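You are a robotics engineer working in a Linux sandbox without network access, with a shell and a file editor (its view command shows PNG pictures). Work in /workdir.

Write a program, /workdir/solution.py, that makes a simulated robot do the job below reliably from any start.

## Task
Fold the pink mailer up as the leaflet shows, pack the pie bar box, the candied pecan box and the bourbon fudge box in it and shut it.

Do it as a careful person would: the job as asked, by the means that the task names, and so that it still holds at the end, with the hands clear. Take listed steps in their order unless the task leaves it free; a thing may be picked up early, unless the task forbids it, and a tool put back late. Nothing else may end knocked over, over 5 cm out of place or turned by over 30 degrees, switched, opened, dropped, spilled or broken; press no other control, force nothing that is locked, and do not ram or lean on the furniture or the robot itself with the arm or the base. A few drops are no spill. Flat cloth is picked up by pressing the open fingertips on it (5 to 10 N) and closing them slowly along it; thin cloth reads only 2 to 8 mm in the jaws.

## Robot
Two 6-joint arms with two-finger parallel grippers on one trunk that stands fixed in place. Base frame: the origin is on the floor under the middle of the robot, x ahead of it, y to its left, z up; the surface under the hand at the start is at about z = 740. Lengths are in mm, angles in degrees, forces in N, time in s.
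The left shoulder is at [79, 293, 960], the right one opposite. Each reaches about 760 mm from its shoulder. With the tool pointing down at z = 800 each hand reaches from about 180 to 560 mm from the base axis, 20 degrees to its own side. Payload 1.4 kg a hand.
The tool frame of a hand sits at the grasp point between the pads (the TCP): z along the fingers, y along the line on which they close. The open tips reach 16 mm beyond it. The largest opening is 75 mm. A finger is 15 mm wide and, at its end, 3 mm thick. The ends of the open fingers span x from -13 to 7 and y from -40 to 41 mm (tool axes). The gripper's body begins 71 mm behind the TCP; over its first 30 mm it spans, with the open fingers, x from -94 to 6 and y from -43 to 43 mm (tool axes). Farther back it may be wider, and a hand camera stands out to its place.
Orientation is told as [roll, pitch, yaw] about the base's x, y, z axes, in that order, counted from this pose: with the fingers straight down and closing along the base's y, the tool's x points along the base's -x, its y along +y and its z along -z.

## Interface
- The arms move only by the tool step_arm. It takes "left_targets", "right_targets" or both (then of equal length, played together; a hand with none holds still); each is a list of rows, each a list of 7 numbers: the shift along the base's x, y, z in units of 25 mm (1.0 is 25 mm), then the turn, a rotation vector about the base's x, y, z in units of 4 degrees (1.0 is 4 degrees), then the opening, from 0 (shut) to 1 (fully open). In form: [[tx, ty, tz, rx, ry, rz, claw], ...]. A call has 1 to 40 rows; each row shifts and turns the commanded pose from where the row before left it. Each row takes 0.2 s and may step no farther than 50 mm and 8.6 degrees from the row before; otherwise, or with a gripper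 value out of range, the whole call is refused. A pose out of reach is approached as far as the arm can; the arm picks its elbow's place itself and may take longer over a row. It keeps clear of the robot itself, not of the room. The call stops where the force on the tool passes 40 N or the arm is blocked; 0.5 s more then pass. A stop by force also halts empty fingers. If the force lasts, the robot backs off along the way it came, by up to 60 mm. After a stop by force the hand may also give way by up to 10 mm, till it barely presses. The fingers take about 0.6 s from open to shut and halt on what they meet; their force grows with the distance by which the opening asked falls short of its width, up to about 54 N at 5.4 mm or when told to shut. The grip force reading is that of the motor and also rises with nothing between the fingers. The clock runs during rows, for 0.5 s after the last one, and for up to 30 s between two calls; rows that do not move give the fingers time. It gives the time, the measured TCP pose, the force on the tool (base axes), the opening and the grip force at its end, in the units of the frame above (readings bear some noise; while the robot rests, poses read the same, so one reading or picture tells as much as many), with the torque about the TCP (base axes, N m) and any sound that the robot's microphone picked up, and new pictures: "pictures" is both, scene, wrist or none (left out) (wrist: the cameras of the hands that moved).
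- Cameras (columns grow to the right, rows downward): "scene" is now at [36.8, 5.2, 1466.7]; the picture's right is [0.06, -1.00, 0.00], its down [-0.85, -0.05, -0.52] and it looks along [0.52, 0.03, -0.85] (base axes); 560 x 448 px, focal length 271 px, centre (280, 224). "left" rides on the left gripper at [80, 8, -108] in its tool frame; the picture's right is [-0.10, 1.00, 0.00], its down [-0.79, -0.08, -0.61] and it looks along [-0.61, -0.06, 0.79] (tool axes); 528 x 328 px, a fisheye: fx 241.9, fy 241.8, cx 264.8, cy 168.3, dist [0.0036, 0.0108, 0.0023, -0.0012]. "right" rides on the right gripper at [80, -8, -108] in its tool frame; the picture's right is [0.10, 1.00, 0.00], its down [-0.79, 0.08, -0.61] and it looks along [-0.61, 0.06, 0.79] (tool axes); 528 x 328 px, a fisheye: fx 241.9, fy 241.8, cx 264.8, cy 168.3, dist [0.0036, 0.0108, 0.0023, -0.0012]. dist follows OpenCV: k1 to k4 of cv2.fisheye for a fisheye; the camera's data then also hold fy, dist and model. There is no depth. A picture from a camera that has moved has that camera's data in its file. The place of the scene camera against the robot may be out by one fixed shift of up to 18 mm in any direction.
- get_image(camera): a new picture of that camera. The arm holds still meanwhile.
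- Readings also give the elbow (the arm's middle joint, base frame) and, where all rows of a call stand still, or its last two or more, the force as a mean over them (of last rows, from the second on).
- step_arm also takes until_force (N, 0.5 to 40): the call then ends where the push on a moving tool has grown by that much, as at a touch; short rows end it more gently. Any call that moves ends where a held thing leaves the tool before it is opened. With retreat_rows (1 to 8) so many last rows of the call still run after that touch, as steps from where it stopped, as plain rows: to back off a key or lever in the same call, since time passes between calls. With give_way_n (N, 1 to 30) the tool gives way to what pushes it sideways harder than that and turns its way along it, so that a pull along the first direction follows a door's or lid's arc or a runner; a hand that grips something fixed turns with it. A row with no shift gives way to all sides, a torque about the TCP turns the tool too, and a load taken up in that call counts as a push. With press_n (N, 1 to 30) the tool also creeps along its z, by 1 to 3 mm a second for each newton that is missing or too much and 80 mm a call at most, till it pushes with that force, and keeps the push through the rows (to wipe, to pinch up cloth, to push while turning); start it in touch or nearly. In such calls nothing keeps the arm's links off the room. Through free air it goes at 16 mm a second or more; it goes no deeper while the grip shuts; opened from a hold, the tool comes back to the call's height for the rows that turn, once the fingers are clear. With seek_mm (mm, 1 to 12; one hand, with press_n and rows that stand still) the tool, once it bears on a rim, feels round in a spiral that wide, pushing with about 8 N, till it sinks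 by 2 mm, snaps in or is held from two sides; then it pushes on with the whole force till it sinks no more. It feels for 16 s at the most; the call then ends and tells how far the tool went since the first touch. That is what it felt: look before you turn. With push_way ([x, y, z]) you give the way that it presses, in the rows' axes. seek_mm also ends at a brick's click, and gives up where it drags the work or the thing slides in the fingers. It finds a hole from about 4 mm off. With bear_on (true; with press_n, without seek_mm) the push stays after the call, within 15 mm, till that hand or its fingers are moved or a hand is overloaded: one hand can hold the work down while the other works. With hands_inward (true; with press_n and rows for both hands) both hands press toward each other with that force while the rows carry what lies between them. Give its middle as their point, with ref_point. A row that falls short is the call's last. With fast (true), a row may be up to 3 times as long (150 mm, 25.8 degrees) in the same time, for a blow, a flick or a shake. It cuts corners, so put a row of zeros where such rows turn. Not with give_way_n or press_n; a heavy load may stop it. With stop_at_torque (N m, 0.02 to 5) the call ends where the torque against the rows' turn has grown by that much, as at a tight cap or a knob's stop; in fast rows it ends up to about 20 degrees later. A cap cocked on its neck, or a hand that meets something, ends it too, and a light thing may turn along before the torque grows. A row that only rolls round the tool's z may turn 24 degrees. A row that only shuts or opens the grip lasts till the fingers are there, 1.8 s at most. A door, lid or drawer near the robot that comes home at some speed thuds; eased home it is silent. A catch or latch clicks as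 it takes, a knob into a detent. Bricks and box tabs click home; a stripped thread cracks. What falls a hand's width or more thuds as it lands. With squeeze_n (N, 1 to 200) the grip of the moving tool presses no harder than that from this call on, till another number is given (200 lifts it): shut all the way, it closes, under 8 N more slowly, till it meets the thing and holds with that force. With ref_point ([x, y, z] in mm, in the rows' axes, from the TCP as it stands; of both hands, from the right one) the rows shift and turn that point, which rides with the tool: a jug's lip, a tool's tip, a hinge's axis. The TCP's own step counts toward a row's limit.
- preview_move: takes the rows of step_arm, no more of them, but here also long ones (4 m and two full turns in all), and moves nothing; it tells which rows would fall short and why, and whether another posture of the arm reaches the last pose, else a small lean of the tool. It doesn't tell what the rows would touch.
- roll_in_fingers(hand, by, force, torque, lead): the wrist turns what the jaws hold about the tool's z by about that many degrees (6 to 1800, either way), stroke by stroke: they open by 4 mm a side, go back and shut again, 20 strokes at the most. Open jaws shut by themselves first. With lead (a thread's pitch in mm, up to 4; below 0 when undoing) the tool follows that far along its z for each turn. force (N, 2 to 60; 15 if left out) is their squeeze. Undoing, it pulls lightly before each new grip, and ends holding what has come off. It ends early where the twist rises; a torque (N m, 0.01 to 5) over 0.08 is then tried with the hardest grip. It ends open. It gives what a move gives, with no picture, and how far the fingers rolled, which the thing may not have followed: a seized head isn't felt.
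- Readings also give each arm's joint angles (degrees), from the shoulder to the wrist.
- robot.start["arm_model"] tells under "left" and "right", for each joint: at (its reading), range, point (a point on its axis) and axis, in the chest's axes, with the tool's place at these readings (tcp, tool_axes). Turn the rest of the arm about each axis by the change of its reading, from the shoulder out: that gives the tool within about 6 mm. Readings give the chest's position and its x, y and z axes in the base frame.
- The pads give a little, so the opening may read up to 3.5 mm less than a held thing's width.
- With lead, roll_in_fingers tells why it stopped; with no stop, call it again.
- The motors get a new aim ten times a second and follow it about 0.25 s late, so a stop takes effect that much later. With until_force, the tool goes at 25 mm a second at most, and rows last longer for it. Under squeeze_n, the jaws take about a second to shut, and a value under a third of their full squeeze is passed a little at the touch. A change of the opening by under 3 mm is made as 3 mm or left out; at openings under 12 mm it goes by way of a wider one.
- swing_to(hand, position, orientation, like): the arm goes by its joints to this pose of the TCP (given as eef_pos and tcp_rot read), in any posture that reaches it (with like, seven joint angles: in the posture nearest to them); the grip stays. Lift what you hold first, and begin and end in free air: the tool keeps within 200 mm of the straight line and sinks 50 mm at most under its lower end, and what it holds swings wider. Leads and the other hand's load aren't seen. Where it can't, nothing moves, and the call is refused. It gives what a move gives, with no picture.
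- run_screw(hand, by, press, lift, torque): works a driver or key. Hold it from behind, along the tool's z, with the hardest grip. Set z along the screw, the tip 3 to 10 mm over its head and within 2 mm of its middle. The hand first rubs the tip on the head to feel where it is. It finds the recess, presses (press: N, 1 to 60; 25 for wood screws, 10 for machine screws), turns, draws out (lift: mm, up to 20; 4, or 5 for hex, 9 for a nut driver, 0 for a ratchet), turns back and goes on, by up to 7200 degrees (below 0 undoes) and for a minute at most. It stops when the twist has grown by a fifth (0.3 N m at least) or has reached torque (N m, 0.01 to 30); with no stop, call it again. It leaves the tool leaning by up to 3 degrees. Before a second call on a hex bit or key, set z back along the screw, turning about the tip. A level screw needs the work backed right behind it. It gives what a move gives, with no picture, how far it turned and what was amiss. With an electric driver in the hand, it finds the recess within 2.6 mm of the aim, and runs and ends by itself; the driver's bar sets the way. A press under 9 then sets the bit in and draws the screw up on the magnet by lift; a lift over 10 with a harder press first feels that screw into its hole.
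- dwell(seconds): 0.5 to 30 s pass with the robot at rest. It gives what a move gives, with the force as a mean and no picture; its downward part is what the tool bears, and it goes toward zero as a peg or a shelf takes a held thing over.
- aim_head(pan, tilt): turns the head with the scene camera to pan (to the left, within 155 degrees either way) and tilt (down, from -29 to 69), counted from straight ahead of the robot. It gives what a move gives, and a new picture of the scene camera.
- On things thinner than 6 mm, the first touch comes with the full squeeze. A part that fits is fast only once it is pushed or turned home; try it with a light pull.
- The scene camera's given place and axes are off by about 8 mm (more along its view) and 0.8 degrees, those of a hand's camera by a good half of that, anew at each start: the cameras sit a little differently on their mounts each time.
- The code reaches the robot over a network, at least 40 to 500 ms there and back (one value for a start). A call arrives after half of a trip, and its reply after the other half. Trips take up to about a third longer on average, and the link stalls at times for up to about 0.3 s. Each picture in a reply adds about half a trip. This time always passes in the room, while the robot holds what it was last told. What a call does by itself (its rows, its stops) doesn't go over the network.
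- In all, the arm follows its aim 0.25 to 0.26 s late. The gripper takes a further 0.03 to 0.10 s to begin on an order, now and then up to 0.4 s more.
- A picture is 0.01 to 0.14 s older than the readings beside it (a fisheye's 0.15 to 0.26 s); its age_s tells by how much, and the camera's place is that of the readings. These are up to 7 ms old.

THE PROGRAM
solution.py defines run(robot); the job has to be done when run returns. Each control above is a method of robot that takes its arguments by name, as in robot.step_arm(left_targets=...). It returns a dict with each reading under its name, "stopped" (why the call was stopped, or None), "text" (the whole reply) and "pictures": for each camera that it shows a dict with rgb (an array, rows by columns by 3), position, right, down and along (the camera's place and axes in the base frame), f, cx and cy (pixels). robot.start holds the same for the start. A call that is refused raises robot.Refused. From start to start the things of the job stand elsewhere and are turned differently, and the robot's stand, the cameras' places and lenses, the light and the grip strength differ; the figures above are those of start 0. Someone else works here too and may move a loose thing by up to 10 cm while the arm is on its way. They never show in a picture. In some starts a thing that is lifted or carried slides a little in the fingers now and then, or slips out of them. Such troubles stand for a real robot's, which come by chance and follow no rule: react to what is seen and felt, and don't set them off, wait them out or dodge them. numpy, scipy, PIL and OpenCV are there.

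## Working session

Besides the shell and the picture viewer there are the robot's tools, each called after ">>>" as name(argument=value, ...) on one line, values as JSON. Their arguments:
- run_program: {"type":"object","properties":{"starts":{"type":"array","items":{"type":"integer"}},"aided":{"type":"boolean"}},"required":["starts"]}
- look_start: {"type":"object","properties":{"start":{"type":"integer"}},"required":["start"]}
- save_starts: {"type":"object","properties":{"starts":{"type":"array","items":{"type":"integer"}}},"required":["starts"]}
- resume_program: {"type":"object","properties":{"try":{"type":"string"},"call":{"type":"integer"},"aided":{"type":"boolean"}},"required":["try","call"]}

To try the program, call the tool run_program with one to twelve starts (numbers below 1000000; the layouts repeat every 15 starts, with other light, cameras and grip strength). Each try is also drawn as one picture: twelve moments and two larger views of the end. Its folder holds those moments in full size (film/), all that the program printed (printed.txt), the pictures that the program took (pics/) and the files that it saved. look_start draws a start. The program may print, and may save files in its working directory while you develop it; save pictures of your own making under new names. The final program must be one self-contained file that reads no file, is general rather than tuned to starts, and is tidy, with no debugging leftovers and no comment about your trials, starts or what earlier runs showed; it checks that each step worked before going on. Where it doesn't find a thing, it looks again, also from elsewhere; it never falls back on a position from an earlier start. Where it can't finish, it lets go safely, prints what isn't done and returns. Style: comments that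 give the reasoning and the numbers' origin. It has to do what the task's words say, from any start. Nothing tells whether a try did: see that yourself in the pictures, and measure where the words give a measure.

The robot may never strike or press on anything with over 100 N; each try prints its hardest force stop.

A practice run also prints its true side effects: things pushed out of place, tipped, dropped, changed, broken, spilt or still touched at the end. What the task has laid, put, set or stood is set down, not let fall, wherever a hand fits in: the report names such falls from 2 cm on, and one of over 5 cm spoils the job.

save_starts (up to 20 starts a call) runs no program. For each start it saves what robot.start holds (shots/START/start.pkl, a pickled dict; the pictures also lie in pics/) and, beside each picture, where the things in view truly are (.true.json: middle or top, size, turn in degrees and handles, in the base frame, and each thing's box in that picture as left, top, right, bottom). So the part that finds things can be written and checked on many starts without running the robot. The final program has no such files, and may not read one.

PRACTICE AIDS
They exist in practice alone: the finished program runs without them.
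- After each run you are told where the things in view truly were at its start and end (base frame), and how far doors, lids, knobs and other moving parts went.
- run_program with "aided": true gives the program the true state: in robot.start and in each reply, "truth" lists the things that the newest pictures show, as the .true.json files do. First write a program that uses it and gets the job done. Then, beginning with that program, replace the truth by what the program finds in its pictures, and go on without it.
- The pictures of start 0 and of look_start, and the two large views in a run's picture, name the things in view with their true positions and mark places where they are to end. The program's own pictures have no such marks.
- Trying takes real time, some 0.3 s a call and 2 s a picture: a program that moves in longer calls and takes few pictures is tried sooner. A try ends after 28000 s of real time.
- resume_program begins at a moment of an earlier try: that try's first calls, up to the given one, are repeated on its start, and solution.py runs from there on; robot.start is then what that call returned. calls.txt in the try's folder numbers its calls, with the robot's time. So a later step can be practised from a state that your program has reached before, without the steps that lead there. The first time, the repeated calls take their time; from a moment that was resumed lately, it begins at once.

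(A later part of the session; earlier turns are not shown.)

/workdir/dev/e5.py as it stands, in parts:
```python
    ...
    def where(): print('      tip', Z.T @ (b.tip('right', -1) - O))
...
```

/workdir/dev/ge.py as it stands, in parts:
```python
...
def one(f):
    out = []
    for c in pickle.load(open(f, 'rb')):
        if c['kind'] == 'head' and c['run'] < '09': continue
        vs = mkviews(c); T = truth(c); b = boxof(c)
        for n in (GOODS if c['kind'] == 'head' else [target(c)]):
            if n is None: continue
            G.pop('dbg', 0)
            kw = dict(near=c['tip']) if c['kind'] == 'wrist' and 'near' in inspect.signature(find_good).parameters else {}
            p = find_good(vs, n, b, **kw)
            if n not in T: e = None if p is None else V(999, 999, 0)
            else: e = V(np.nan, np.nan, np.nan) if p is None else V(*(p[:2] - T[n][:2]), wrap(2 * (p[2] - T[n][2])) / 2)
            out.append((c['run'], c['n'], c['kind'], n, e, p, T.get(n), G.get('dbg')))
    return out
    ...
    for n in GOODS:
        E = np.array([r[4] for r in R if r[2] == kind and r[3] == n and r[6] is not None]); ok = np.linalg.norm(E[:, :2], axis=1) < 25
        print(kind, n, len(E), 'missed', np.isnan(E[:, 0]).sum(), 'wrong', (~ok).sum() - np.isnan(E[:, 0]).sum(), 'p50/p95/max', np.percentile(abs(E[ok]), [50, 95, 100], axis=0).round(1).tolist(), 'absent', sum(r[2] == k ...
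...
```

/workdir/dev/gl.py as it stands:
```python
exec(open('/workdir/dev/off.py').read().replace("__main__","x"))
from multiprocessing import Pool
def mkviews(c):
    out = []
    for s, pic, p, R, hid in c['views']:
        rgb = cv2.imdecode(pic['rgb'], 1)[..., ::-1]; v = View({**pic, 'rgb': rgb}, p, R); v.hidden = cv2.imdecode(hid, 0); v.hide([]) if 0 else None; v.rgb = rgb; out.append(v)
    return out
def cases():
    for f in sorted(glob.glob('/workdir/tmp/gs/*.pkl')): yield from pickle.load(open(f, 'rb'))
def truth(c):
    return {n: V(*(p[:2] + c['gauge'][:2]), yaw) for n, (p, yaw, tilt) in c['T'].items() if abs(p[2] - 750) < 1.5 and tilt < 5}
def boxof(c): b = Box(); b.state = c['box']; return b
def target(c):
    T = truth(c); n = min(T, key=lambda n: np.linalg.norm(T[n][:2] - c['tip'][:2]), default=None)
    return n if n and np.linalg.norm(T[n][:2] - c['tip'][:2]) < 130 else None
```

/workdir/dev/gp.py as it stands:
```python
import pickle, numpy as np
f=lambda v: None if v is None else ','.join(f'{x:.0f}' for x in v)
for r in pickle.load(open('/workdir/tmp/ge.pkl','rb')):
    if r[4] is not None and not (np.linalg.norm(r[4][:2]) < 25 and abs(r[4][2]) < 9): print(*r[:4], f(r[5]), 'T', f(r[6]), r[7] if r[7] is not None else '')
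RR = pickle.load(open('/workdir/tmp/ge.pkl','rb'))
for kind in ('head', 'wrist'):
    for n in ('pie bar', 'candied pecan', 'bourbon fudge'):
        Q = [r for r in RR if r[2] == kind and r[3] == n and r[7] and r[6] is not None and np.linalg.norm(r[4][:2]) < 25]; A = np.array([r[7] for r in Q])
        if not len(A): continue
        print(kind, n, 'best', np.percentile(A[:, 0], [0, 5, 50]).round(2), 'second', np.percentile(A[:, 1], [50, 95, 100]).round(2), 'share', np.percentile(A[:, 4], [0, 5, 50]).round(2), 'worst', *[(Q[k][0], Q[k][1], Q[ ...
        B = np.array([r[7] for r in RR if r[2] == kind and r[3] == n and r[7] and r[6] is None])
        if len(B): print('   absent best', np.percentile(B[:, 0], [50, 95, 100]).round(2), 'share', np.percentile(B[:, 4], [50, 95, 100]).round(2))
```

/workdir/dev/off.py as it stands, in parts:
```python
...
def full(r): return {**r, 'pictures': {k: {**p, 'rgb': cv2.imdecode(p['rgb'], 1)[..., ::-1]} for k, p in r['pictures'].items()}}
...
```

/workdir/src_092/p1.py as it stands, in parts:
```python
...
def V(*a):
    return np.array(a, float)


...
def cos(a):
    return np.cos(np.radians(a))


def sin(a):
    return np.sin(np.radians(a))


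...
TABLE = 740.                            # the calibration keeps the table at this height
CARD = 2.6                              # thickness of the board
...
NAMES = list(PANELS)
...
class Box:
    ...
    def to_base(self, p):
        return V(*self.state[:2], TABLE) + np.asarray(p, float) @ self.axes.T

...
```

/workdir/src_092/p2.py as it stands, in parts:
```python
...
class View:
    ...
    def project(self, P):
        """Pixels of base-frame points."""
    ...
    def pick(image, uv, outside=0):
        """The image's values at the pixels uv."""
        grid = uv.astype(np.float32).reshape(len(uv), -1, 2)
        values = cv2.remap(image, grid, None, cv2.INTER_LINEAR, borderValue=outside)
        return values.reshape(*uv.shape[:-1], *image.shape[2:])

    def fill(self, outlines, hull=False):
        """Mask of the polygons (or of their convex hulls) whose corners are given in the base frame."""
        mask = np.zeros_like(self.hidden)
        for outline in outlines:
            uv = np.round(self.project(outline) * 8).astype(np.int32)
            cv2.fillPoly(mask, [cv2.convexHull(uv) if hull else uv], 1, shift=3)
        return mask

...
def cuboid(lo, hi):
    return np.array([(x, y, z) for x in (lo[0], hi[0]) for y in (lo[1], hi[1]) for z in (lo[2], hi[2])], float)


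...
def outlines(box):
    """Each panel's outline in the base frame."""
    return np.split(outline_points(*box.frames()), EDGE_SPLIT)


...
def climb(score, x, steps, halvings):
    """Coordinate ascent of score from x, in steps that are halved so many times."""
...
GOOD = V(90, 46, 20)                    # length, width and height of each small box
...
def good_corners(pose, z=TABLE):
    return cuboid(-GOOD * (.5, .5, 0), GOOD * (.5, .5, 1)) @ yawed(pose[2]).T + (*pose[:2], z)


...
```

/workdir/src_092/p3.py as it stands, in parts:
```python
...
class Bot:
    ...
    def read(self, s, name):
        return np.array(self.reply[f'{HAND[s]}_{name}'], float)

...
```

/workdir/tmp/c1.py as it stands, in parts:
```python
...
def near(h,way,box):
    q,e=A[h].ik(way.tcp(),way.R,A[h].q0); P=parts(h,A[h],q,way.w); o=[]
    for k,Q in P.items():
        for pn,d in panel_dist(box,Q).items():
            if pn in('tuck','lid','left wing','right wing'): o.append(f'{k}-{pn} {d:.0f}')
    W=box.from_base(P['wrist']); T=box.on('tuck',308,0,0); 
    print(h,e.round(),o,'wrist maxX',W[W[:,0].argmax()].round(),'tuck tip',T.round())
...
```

```bash
cd /workdir && cat > tmp/fg.py <<'E'
def colour_map(view, name, box, inside, near):
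    red, yellow = view.log[..., 0] - view.log[..., 1], view.log[..., 1] - view.log[..., 2]
    green = -red        # overexposed wood has lost its red, but it never has less red than green
    shown = (view.hidden == 0) & (cv2.dilate(view.fill(outlines(box)), np.ones((3, 3))) == 0)
    middle, size = (V(475, 0), V(175, 430)) if near is None else (near[:2], V(90, 90))
    table = view.fill([cuboid((*middle - size, TABLE), (*middle + size, TABLE))], hull=True).astype(bool) & shown
    table = table if table.any() else shown
    red, yellow = red - np.median(red[table]), yellow - np.median(yellow[table])
    rating = {'pie bar': np.min([(red - yellow - .08) / .06, (red + .03) / .04, (yellow + .27) / .05], 0),
              'candied pecan': np.min([(yellow - red - .09) / .06, (-red - .1) / .06, (green - .01) / .04], 0),
              'bourbon fudge': (yellow - .17) / .1}[name]
    if inside:      # only what shows through the mailer's opening; there shaded card is as red as the pie bar box
        wings = [P for panel, P in zip(NAMES, outlines(box)) if 'wing' in panel]
        opening = view.fill([box.to_base(cuboid((-60, -92, 65), (60, 92, 65)))], hull=True)
        shown = (view.hidden == 0) & (opening > view.fill(wings))
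        if name == 'pie bar':
            card = np.percentile(yellow[view.fill(outlines(box)) > 0], 35)
            rating = np.min([(yellow - card - .08) / .04, (.25 - yellow) / .1, (red + .03) / .05], 0)
        return np.clip(rating, -1, 1) * shown, np.zeros_like(red)
    wood = (abs(red) < .06) & (abs(yellow) < .1)
    return np.clip(rating, -1, 1) * shown, np.where(shown, wood, .6).astype(np.float32)


def find_good(views, name, box, inside=False, near=None):
    maps = [colour_map(view, name, box, inside, near) for view in views]
    px, z = 4, TABLE + CARD * inside
    xs, ys = np.arange(130, 820, px), np.arange(-660, 700, px)
    plan = np.stack([*np.meshgrid(xs, ys, indexing='ij'), np.full((len(xs), len(ys)), z + 14)], -1)
    colour, wood = zip(*[[view.pick(a, view.project(plan)) for a in pair] for view, pair in zip(views, maps)])
    colour, wood = sum(colour) / np.maximum(1, np.count_nonzero(colour, axis=0), dtype=np.float32), np.max(wood, 0)
    possible = plan[..., 0] < 720 if near is None else np.linalg.norm(plan[..., :2] - near[:2], axis=2) < 130
    u, v = np.mgrid[-20:21, -20:21] * px
    best = (-np.inf,); S = []
    for yaw in range(0, 180, 12):
        # Distance outside the good's rectangle: its colour within, wood in a ring round it.
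        d = np.maximum(abs(u * cos(yaw) + v * sin(yaw)) - GOOD[0] / 2, abs(v * cos(yaw) - u * sin(yaw)) - GOOD[1] / 2)
        within, ring = (k.astype(np.float32) / k.sum() for k in (d < 0, (d > 10) & (d < 24)))
        bare = cv2.filter2D(wood, -1, ring)
        drawn = (plan[..., 0] > 660) & (bare < .45) & (name == 'pie bar')
        score = np.where(possible & ~drawn, cv2.filter2D(colour, -1, within - ring / 2) + bare, -9); S.append(score)
        i, j = np.unravel_index(score.argmax(), score.shape)      # no hand reaches farther
        best = max(best, (score[i, j], (xs[i], ys[j], yaw)))

    def masks(pose):
        corners = good_corners(pose, z)         # in the mailer, neighbours hide all but the top
        return [view.fill([corners[1::2] if inside else corners], hull=True) for view in views]

    def match(pose):
        return sum(float((mask * m[0]).sum()) for mask, m in zip(masks(pose), maps))

    pose, score = climb(match, best[1], (6, 6, 8), 3)
    around = np.linalg.norm(plan[..., :2] - pose[:2], axis=2)
    shown = sum(np.count_nonzero(mask * m[0]) for mask, m in zip(masks(pose), maps))
    S = np.max(S, 0); S[around < 75] = -9; i, j = np.unravel_index(S.argmax(), S.shape)
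    G['dbg'] = np.round([best[0], S[i, j], xs[i], ys[j], score / max(1, shown), wood[(around > 52) & (around < 70)].mean(), *pose[:2]], 2).tolist()
    if np.linalg.norm(pose[:2] - best[1][:2]) > 25: return None
    return pose if score > (.1 if inside else .2) * shown and shown > .4 * max(map(np.sum, masks(pose))) else None
E
OMP_NUM_THREADS=1 python3 dev/ge.py tmp/fg.py | cut -c1-260
```

```text
head pie bar 106 missed 0 wrong 0 p50/p95/max [[3.5, 3.2, 2.0], [11.0, 12.0, 7.0], [14.0, 16.0, 24.0]] absent 56
head candied pecan 142 missed 6 wrong 0 p50/p95/max [[3.2, 3.5, 2.0], [10.7, 11.2, 7.0], [16.0, 15.0, 8.0]] absent 20
head bourbon fudge 162 missed 0 wrong 0 p50/p95/max [[4.8, 3.7, 1.0], [11.6, 10.0, 5.0], [17.0, 13.0, 8.0]] absent 0
wrist pie bar 84 missed 4 wrong 0 p50/p95/max [[2.8, 1.5, 1.0], [15.6, 10.1, 2.0], [22.0, 13.2, 11.0]] absent 0
wrist candied pecan 77 missed 0 wrong 1 p50/p95/max [[4.0, 2.2, 1.0], [13.7, 7.0, 2.0], [15.8, 7.8, 3.0]] absent 0
wrist bourbon fudge 109 missed 0 wrong 1 p50/p95/max [[5.9, 2.2, 1.0], [13.7, 10.1, 2.0], [16.5, 13.0, 3.0]] absent 0
082/7 268 wrist candied pecan 596,486,170 T 580,452,-7 [2.1, 0.98, 710.0, 560.0, 0.79, 0.88, 596.25, 485.5]
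087/32 293 wrist pie bar None T 370,500,1 [1.0, 0.62, 458.0, 412.0, 0.01, 0.34, 372.5, 498.5]
087/32 300 wrist pie bar None T 370,500,1 [1.01, 0.61, 458.0, 416.0, 0.06, 0.33, 371.75, 500.0]
087/32 308 wrist pie bar None T 370,500,1 [1.04, 0.69, 458.0, 412.0, 0.07, 0.34, 371.75, 498.25]
087/32 315 wrist pie bar None T 370,500,1 [1.04, 0.63, 462.0, 412.0, 0.08, 0.35, 371.25, 499.0]
091/108 51 head pie bar 501,398,160 T 509,408,178 [1.4, 1.09, 346.0, -68.0, 0.48, 0.8, 501.25, 398.5]
091/116 20 wrist bourbon fudge 487,-374,89 T 502,-342,91 [2.0, 0.86, 558.0, -496.0, 0.82, 0.8, 487.0, -374.25]
092/219 307 wrist pie bar 339,408,8 T 348,414,177 [1.83, 1.03, 414.0, 408.0, 0.83, 0.63, 339.0, 408.0]
092/222 41 head pie bar 375,397,156 T 379,408,0 [1.37, 1.08, 298.0, -516.0, 0.53, 0.38, 374.75, 396.75]
092/222 45 head pie bar 375,392,157 T 379,408,0 [1.24, 1.24, 258.0, -400.0, 0.45, 0.27, 375.0, 392.0]
092/222 49 head pie bar 378,396,160 T 379,408,0 [1.38, 1.25, 274.0, -484.0, 0.58, 0.36, 377.75, 396.0]
092/222 332 head candied pecan None T 503,413,179 [1.11, 1.07, 338.0, -64.0, 0.0, 0.77, 380.0, 86.0]
092/222 346 head candied pecan None T 503,413,179 [1.1, 1.06, 338.0, -64.0, 0.0, 0.76, 376.0, 80.0]
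092/222 359 head candied pecan None T 503,413,179 [1.11, 1.07, 338.0, -64.0, 0.0, 0.77, 380.0, 86.0]
092/222 373 head candied pecan None T 503,413,179 [1.1, 1.08, 338.0, -64.0, 0.0, 0.74, 386.0, 86.0]
092/222 386 head candied pecan None T 503,413,179 [1.1, 1.07, 338.0, -64.0, 0.0, 0.76, 380.0, 86.0]
092/222 399 head candied pecan None T 503,413,179 [1.11, 1.07, 338.0, -64.0, 0.0, 0.77, 380.0, 86.0]
head pie bar best [1.2 1.4 2.1] second [1.1 1.1 1.2] share [0.4 0.4 0.6] worst ('092/222', 45, [1.24, 1.24, 258.0, -400.0]) ('092/222', 49, [1.38, 1.25, 274.0, -484.0])
   absent best [1.1 1.2 1.2] share [0.  0.7 1. ]
head candied pecan best [1.2 1.3 2.1] second [1.1 1.1 1.1] share [0.4 0.4 0.5] worst ('092/222', 363, [1.24, 1.1, 370.0, 92.0]) ('092/222', 336, [1.24, 1.09, 370.0, 92.0])
   absent best [1.1 1.1 1.1] share [0. 0. 0.]
head bourbon fudge best [1.6 1.9 2.3] second [1.1 1.1 1.1] share [0.6 0.7 0.9] worst ('092/222', 45, [1.58, 1.1, 490.0, 152.0]) ('091/116', 303, [1.79, 1.11, 338.0, 68.0])
wrist pie bar best [1.3 1.7 2. ] second [1.  1.1 1.2] share [0.4 0.6 0.7] worst ('084/17', 301, [1.3, 0.74, 510.0, 424.0]) ('082/13', 272, [1.67, 1.0, 478.0, 312.0])
wrist candied pecan best [0.8 1.8 2.1] second [1.  1.1 1.2] share [0.4 0.6 0.7] worst ('092/222', 347, [0.79, 0.77, 410.0, 588.0]) ('092/219', 319, [1.65, 0.91, 578.0, 512.0])
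wrist bourbon fudge best [1.3 1.9 2.2] second [1.  1.1 1.2] share [0.2 0.6 0.8] worst ('092/219', 20, [1.26, 0.88, 410.0, -460.0]) ('083/20', 18, [1.84, 1.06, 546.0, -316.0])
373s
```

```bash
cd /workdir && python3 - <<'E'
s=open('tmp/fg.py').read()
a="""    middle, size = (V(475, 0), V(175, 430)) if near is None else (near[:2], V(90, 90))
    table = view.fill([cuboid((*middle - size, TABLE), (*middle + size, TABLE))], hull=True).astype(bool) & shown
"""
b="""    patch = cuboid((300, -430, TABLE), (650, 430, TABLE))
    if near is not None:
        patch[:, :2] = np.clip(patch[:, :2], near[:2] - 130, near[:2] + 130)
    table = view.fill([patch], hull=True).astype(bool) & shown
"""
assert a in s; s=s.replace(a,b)
a="""        drawn = (plan[..., 0] > 660) & (bare < .45) & (name == 'pie bar')
        score = np.where(possible & ~drawn, cv2.filter2D(colour, -1, within - ring / 2) + bare, -9); S.append(score)
"""
b="""        drawn = (plan[..., 0] > 660) & (bare < .45) & (name == 'pie bar')
        filled = cv2.filter2D(colour, -1, within)
        score = np.where(possible & ~drawn, filled + (filled > .05) - cv2.filter2D(colour, -1, ring) / 2 + bare, -9); S.append(score)
"""
assert a in s; s=s.replace(a,b)
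open('tmp/fg.py','w').write(s)
E
OMP_NUM_THREADS=1 python3 dev/ge.py tmp/fg.py | cut -c1-260
```

```text
head pie bar 106 missed 0 wrong 0 p50/p95/max [[3.5, 3.2, 2.0], [11.0, 12.0, 7.0], [14.0, 16.0, 24.0]] absent 56
head candied pecan 142 missed 0 wrong 0 p50/p95/max [[3.2, 3.3, 2.0], [10.5, 10.9, 7.0], [16.0, 15.0, 11.0]] absent 20
head bourbon fudge 162 missed 0 wrong 0 p50/p95/max [[4.8, 3.7, 1.0], [11.6, 10.0, 5.0], [17.0, 13.0, 8.0]] absent 0
wrist pie bar 84 missed 0 wrong 0 p50/p95/max [[2.8, 1.6, 1.0], [16.1, 10.8, 2.0], [22.0, 13.2, 10.0]] absent 0
wrist candied pecan 77 missed 0 wrong 1 p50/p95/max [[4.0, 2.1, 1.0], [13.1, 7.0, 2.0], [15.8, 7.8, 3.0]] absent 0
wrist bourbon fudge 109 missed 0 wrong 1 p50/p95/max [[5.8, 2.2, 1.0], [13.7, 10.1, 2.0], [16.5, 13.0, 3.0]] absent 0
082/7 268 wrist candied pecan 596,485,170 T 580,452,-7 [3.01, 0.94, 710.0, 560.0, 0.76, 0.81, 596.0, 484.75]
091/108 51 head pie bar 501,398,160 T 509,408,178 [2.4, 1.09, 346.0, -68.0, 0.48, 0.8, 501.25, 398.5]
091/116 20 wrist bourbon fudge 487,-374,89 T 502,-342,91 [3.01, 1.57, 498.0, -300.0, 0.83, 0.79, 487.0, -374.25]
092/219 31 wrist pie bar 367,324,116 T 375,321,107 [2.91, 2.39, 278.0, 248.0, 0.82, 0.72, 366.75, 324.0]
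092/219 307 wrist pie bar 336,408,7 T 348,414,177 [2.83, 2.0, 414.0, 404.0, 0.86, 0.59, 336.0, 408.0]
092/222 41 head pie bar 375,397,156 T 379,408,0 [2.37, 1.87, 310.0, -540.0, 0.53, 0.38, 374.75, 396.75]
092/222 45 head pie bar 375,392,157 T 379,408,0 [2.24, 2.24, 258.0, -400.0, 0.45, 0.27, 375.0, 392.0]
092/222 49 head pie bar 378,396,160 T 379,408,0 [2.38, 2.25, 274.0, -484.0, 0.58, 0.36, 377.75, 396.0]
092/222 332 head candied pecan 505,409,168 T 503,413,179 [1.84, 1.11, 374.0, 92.0, 0.41, 0.4, 505.0, 409.0]
092/222 342 head pie bar 383,-100,164 T None [1.95, 1.89, 466.0, -112.0, 0.27, 0.77, 383.0, -100.0]
092/222 346 head candied pecan 506,410,170 T 503,413,179 [1.85, 1.1, 370.0, 92.0, 0.44, 0.38, 506.25, 410.0]
092/222 363 head pie bar 365,-100,156 T None [1.99, 1.93, 478.0, -112.0, 0.26, 0.8, 365.0, -100.0]
092/222 390 head pie bar 360,-96,160 T None [1.98, 1.93, 478.0, -112.0, 0.25, 0.81, 359.75, -96.0]
092/222 399 head pie bar 378,-101,-8 T None [2.03, 2.0, 530.0, 384.0, 0.42, 0.77, 378.0, -101.0]
head pie bar best [2.2 2.4 3.1] second [1.1 2.1 2.2] share [0.4 0.4 0.6] worst ('092/222', 45, [2.24, 2.24, 258.0, -400.0]) ('092/222', 49, [2.38, 2.25, 274.0, -484.0])
   absent best [1.7 2.  2.1] share [0.4 1.  1. ]
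head candied pecan best [1.8 2.2 3.1] second [1.1 1.1 1.9] share [0.4 0.4 0.5] worst ('092/222', 332, [1.84, 1.11, 374.0, 92.0]) ('092/222', 359, [1.84, 1.11, 374.0, 92.0])
   absent best [1.1 1.1 1.1] share [0. 0. 0.]
head bourbon fudge best [2.6 2.9 3.3] second [1.1 1.1 1.7] share [0.6 0.7 0.9] worst ('091/214', 19, [2.91, 1.7, 482.0, -236.0]) ('092/219', 19, [3.01, 1.7, 378.0, -268.0])
wrist pie bar best [2.2 2.5 3. ] second [1.  2.  2.4] share [0.6 0.6 0.7] worst ('091/107', 42, [2.77, 2.33, 334.0, 328.0]) ('092/219', 31, [2.91, 2.39, 278.0, 248.0])
wrist candied pecan best [1.8 2.6 3.1] second [1.  1.7 1.9] share [0.4 0.6 0.7] worst ('087/34', 292, [2.39, 1.51, 302.0, 492.0]) ('091/214', 294, [2.56, 1.5, 302.0, 488.0])
wrist bourbon fudge best [2.3 2.9 3.2] second [1.  1.6 1.9] share [0.2 0.6 0.8] worst ('083/12', 18, [3.08, 1.92, 434.0, -268.0]) ('087/27', 18, [2.97, 1.8, 446.0, -272.0])
524s
```

```bash
cd /workdir && python3 - <<'E'
s=open('tmp/fg.py').read()
a="""    rating = {'pie bar': np.min([(red - yellow - .08) / .06, (red + .03) / .04, (yellow + .27) / .05], 0),
"""
b="""    span = round(85 * view.f[0] / (view.p[2] - TABLE))
    dark = cv2.morphologyEx(view.log[..., 1], cv2.MORPH_BLACKHAT, np.ones((span, span)))
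    rating = {'pie bar': np.min([(red - yellow - .08) / .06, (red + .03) / .04, (yellow + .27) / .05, dark / .1 - 1], 0),
"""
assert a in s; s=s.replace(a,b)
open('tmp/fg.py','w').write(s)
s=open('dev/ge.py').read()
s=s.replace("if n is None: continue","if n is None or len(sys.argv) > 2 and n[:3] != sys.argv[2]: continue").replace("; ok = np.lin","\n        if not len(E): continue\n        ok = np.lin")
open('dev/ge.py','w').write(s)
E
OMP_NUM_THREADS=1 python3 dev/ge.py tmp/fg.py pie | cut -c1-260
```

```text
head pie bar 106 missed 0 wrong 0 p50/p95/max [[3.5, 3.1, 2.0], [10.8, 11.8, 6.5], [14.0, 12.0, 22.0]] absent 56
wrist pie bar 84 missed 0 wrong 0 p50/p95/max [[2.8, 1.6, 1.0], [16.1, 10.8, 2.0], [22.0, 13.2, 9.0]] absent 0
091/108 51 head pie bar 501,398,160 T 509,408,178 [2.4, 1.1, 530.0, -416.0, 0.48, 0.8, 501.25, 398.5]
092/219 31 wrist pie bar 367,324,116 T 375,321,107 [2.89, 2.39, 278.0, 248.0, 0.8, 0.72, 366.75, 324.0]
092/219 307 wrist pie bar 336,408,6 T 348,414,177 [2.76, 1.91, 414.0, 404.0, 0.81, 0.59, 336.0, 408.0]
092/222 41 head pie bar 377,401,158 T 379,408,0 [2.36, 1.07, 518.0, 128.0, 0.52, 0.42, 377.0, 401.25]
092/222 49 head pie bar 378,396,160 T 379,408,0 [2.38, 1.1, 482.0, -488.0, 0.55, 0.36, 377.75, 396.0]
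092/222 332 head pie bar 378,-101,-8 T None [2.07, 2.0, 530.0, 388.0, 0.41, 0.77, 378.0, -101.0]
092/222 377 head pie bar 368,-100,-8 T None [2.02, 1.95, 474.0, -108.0, 0.22, 0.79, 368.5, -99.5]
092/222 390 head pie bar 360,-96,160 T None [2.02, 1.93, 470.0, -116.0, 0.24, 0.81, 359.75, -96.0]
head pie bar best [2.2 2.4 3. ] second [1.1 2.  2.2] share [0.4 0.4 0.5] worst ('092/222', 45, [2.22, 1.75, 578.0, -480.0]) ('091/107', 19, [2.77, 2.17, 718.0, -196.0])
   absent best [1.3 2.1 2.1] share [0.3 1.  1. ]
wrist pie bar best [2.2 2.5 3. ] second [1.  1.6 2.4] share [0.6 0.6 0.7] worst ('092/219', 31, [2.89, 2.39, 278.0, 248.0]) ('092/219', 307, [2.76, 1.91, 414.0, 404.0])
183s
```

```bash
cd /workdir && ls && wc -l src/*.py && cat mk && cat tmp/fg.py
```

```text
__pycache__
bak
dev
eq
final_090.py
m.py
mk
pics
runs
shots
solution.py
src
src_082
src_083
src_084
src_087
src_088
src_092
st.py
start0
tmp
tr
trs
  119 src/dbg.py
  226 src/p1.py
  364 src/p2.py
  152 src/p3.py
  408 src/p4.py
  482 src/p5.py
   79 src/p6.py
 1830 total
#!/bin/bash
# mk [CONFIG LINE] ; builds solution.py with the harness.  mk final -> without
cd /workdir
if [ "$1" = final ]; then cat src/p[1-6].py > solution.py; exit; fi
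cat src/p[1-6].py src/dbg.py > solution.py; echo "$1" >> solution.py
if [ -n "$2" ]; then python3 - $2 $3 >> solution.py <<'P'
import sys,pickle,base64,glob
L=pickle.load(open(glob.glob('runs/'+sys.argv[1].replace('/','_start'))[0]+'/log.pkl','rb'))
print('RESUME =',base64.b64encode([r for r in L if r['n']==int(sys.argv[2])][0]['snap']))
P
fi
python3 -m py_compile solution.py
def colour_map(view, name, box, inside, near):
    red, yellow = view.log[..., 0] - view.log[..., 1], view.log[..., 1] - view.log[..., 2]
    green = -red        # overexposed wood has lost its red, but it never has less red than green
    shown = (view.hidden == 0) & (cv2.dilate(view.fill(outlines(box)), np.ones((3, 3))) == 0)
    patch = cuboid((300, -430, TABLE), (650, 430, TABLE))
    if near is not None:
        patch[:, :2] = np.clip(patch[:, :2], near[:2] - 130, near[:2] + 130)
    table = view.fill([patch], hull=True).astype(bool) & shown
    table = table if table.any() else shown
    red, yellow = red - np.median(red[table]), yellow - np.median(yellow[table])
    span = round(85 * view.f[0] / (view.p[2] - TABLE))
    dark = cv2.morphologyEx(view.log[..., 1], cv2.MORPH_BLACKHAT, np.ones((span, span)))
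    rating = {'pie bar': np.min([(red - yellow - .08) / .06, (red + .03) / .04, (yellow + .27) / .05, dark / .1 - 1], 0),
              'candied pecan': np.min([(yellow - red - .09) / .06, (-red - .1) / .06, (green - .01) / .04], 0),
              'bourbon fudge': (yellow - .17) / .1}[name]
    if inside:      # only what shows through the mailer's opening; there shaded card is as red as the pie bar box
        wings = [P for panel, P in zip(NAMES, outlines(box)) if 'wing' in panel]
        opening = view.fill([box.to_base(cuboid((-60, -92, 65), (60, 92, 65)))], hull=True)
        shown = (view.hidden == 0) & (opening > view.fill(wings))
        if name == 'pie bar':
            card = np.percentile(yellow[view.fill(outlines(box)) > 0], 35)
            rating = np.min([(yellow - card - .08) / .04, (.25 - yellow) / .1, (red + .03) / .05], 0)
        return np.clip(rating, -1, 1) * shown, np.zeros_like(red)
    wood = (abs(red) < .06) & (abs(yellow) < .1)
    return np.clip(rating, -1, 1) * shown, np.where(shown, wood, .6).astype(np.float32)


def find_good(views, name, box, inside=False, near=None):
    maps = [colour_map(view, name, box, inside, near) for view in views]
    px, z = 4, TABLE + CARD * inside
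    xs, ys = np.arange(130, 820, px), np.arange(-660, 700, px)
    plan = np.stack([*np.meshgrid(xs, ys, indexing='ij'), np.full((len(xs), len(ys)), z + 14)], -1)
    colour, wood = zip(*[[view.pick(a, view.project(plan)) for a in pair] for view, pair in zip(views, maps)])
    colour, wood = sum(colour) / np.maximum(1, np.count_nonzero(colour, axis=0), dtype=np.float32), np.max(wood, 0)
    possible = plan[..., 0] < 720 if near is None else np.linalg.norm(plan[..., :2] - near[:2], axis=2) < 130
    u, v = np.mgrid[-20:21, -20:21] * px
    best = (-np.inf,); S = []
    for yaw in range(0, 180, 12):
        # Distance outside the good's rectangle: its colour within, wood in a ring round it.
        d = np.maximum(abs(u * cos(yaw) + v * sin(yaw)) - GOOD[0] / 2, abs(v * cos(yaw) - u * sin(yaw)) - GOOD[1] / 2)
        within, ring = (k.astype(np.float32) / k.sum() for k in (d < 0, (d > 10) & (d < 24)))
        bare = cv2.filter2D(wood, -1, ring)
        drawn = (plan[..., 0] > 660) & (bare < .45) & (name == 'pie bar')
        filled = cv2.filter2D(colour, -1, within)
        score = np.where(possible & ~drawn, filled + (filled > .05) - cv2.filter2D(colour, -1, ring) / 2 + bare, -9); S.append(score)
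        i, j = np.unravel_index(score.argmax(), score.shape)      # no hand reaches farther
        best = max(best, (score[i, j], (xs[i], ys[j], yaw)))

    def masks(pose):
        corners = good_corners(pose, z)         # in the mailer, neighbours hide all but the top
        return [view.fill([corners[1::2] if inside else corners], hull=True) for view in views]

    def match(pose):
        return sum(float((mask * m[0]).sum()) for mask, m in zip(masks(pose), maps))

    pose, score = climb(match, best[1], (6, 6, 8), 3)
    around = np.linalg.norm(plan[..., :2] - pose[:2], axis=2)
    shown = sum(np.count_nonzero(mask * m[0]) for mask, m in zip(masks(pose), maps))
    S = np.max(S, 0); S[around < 75] = -9; i, j = np.unravel_index(S.argmax(), S.shape)
    G['dbg'] = np.round([best[0], S[i, j], xs[i], ys[j], score / max(1, shown), wood[(around > 52) & (around < 70)].mean(), *pose[:2]], 2).tolist()
    if np.linalg.norm(pose[:2] - best[1][:2]) > 25: return None
    return pose if score > (.1 if inside else .2) * shown and shown > .4 * max(map(np.sum, masks(pose))) else None
```

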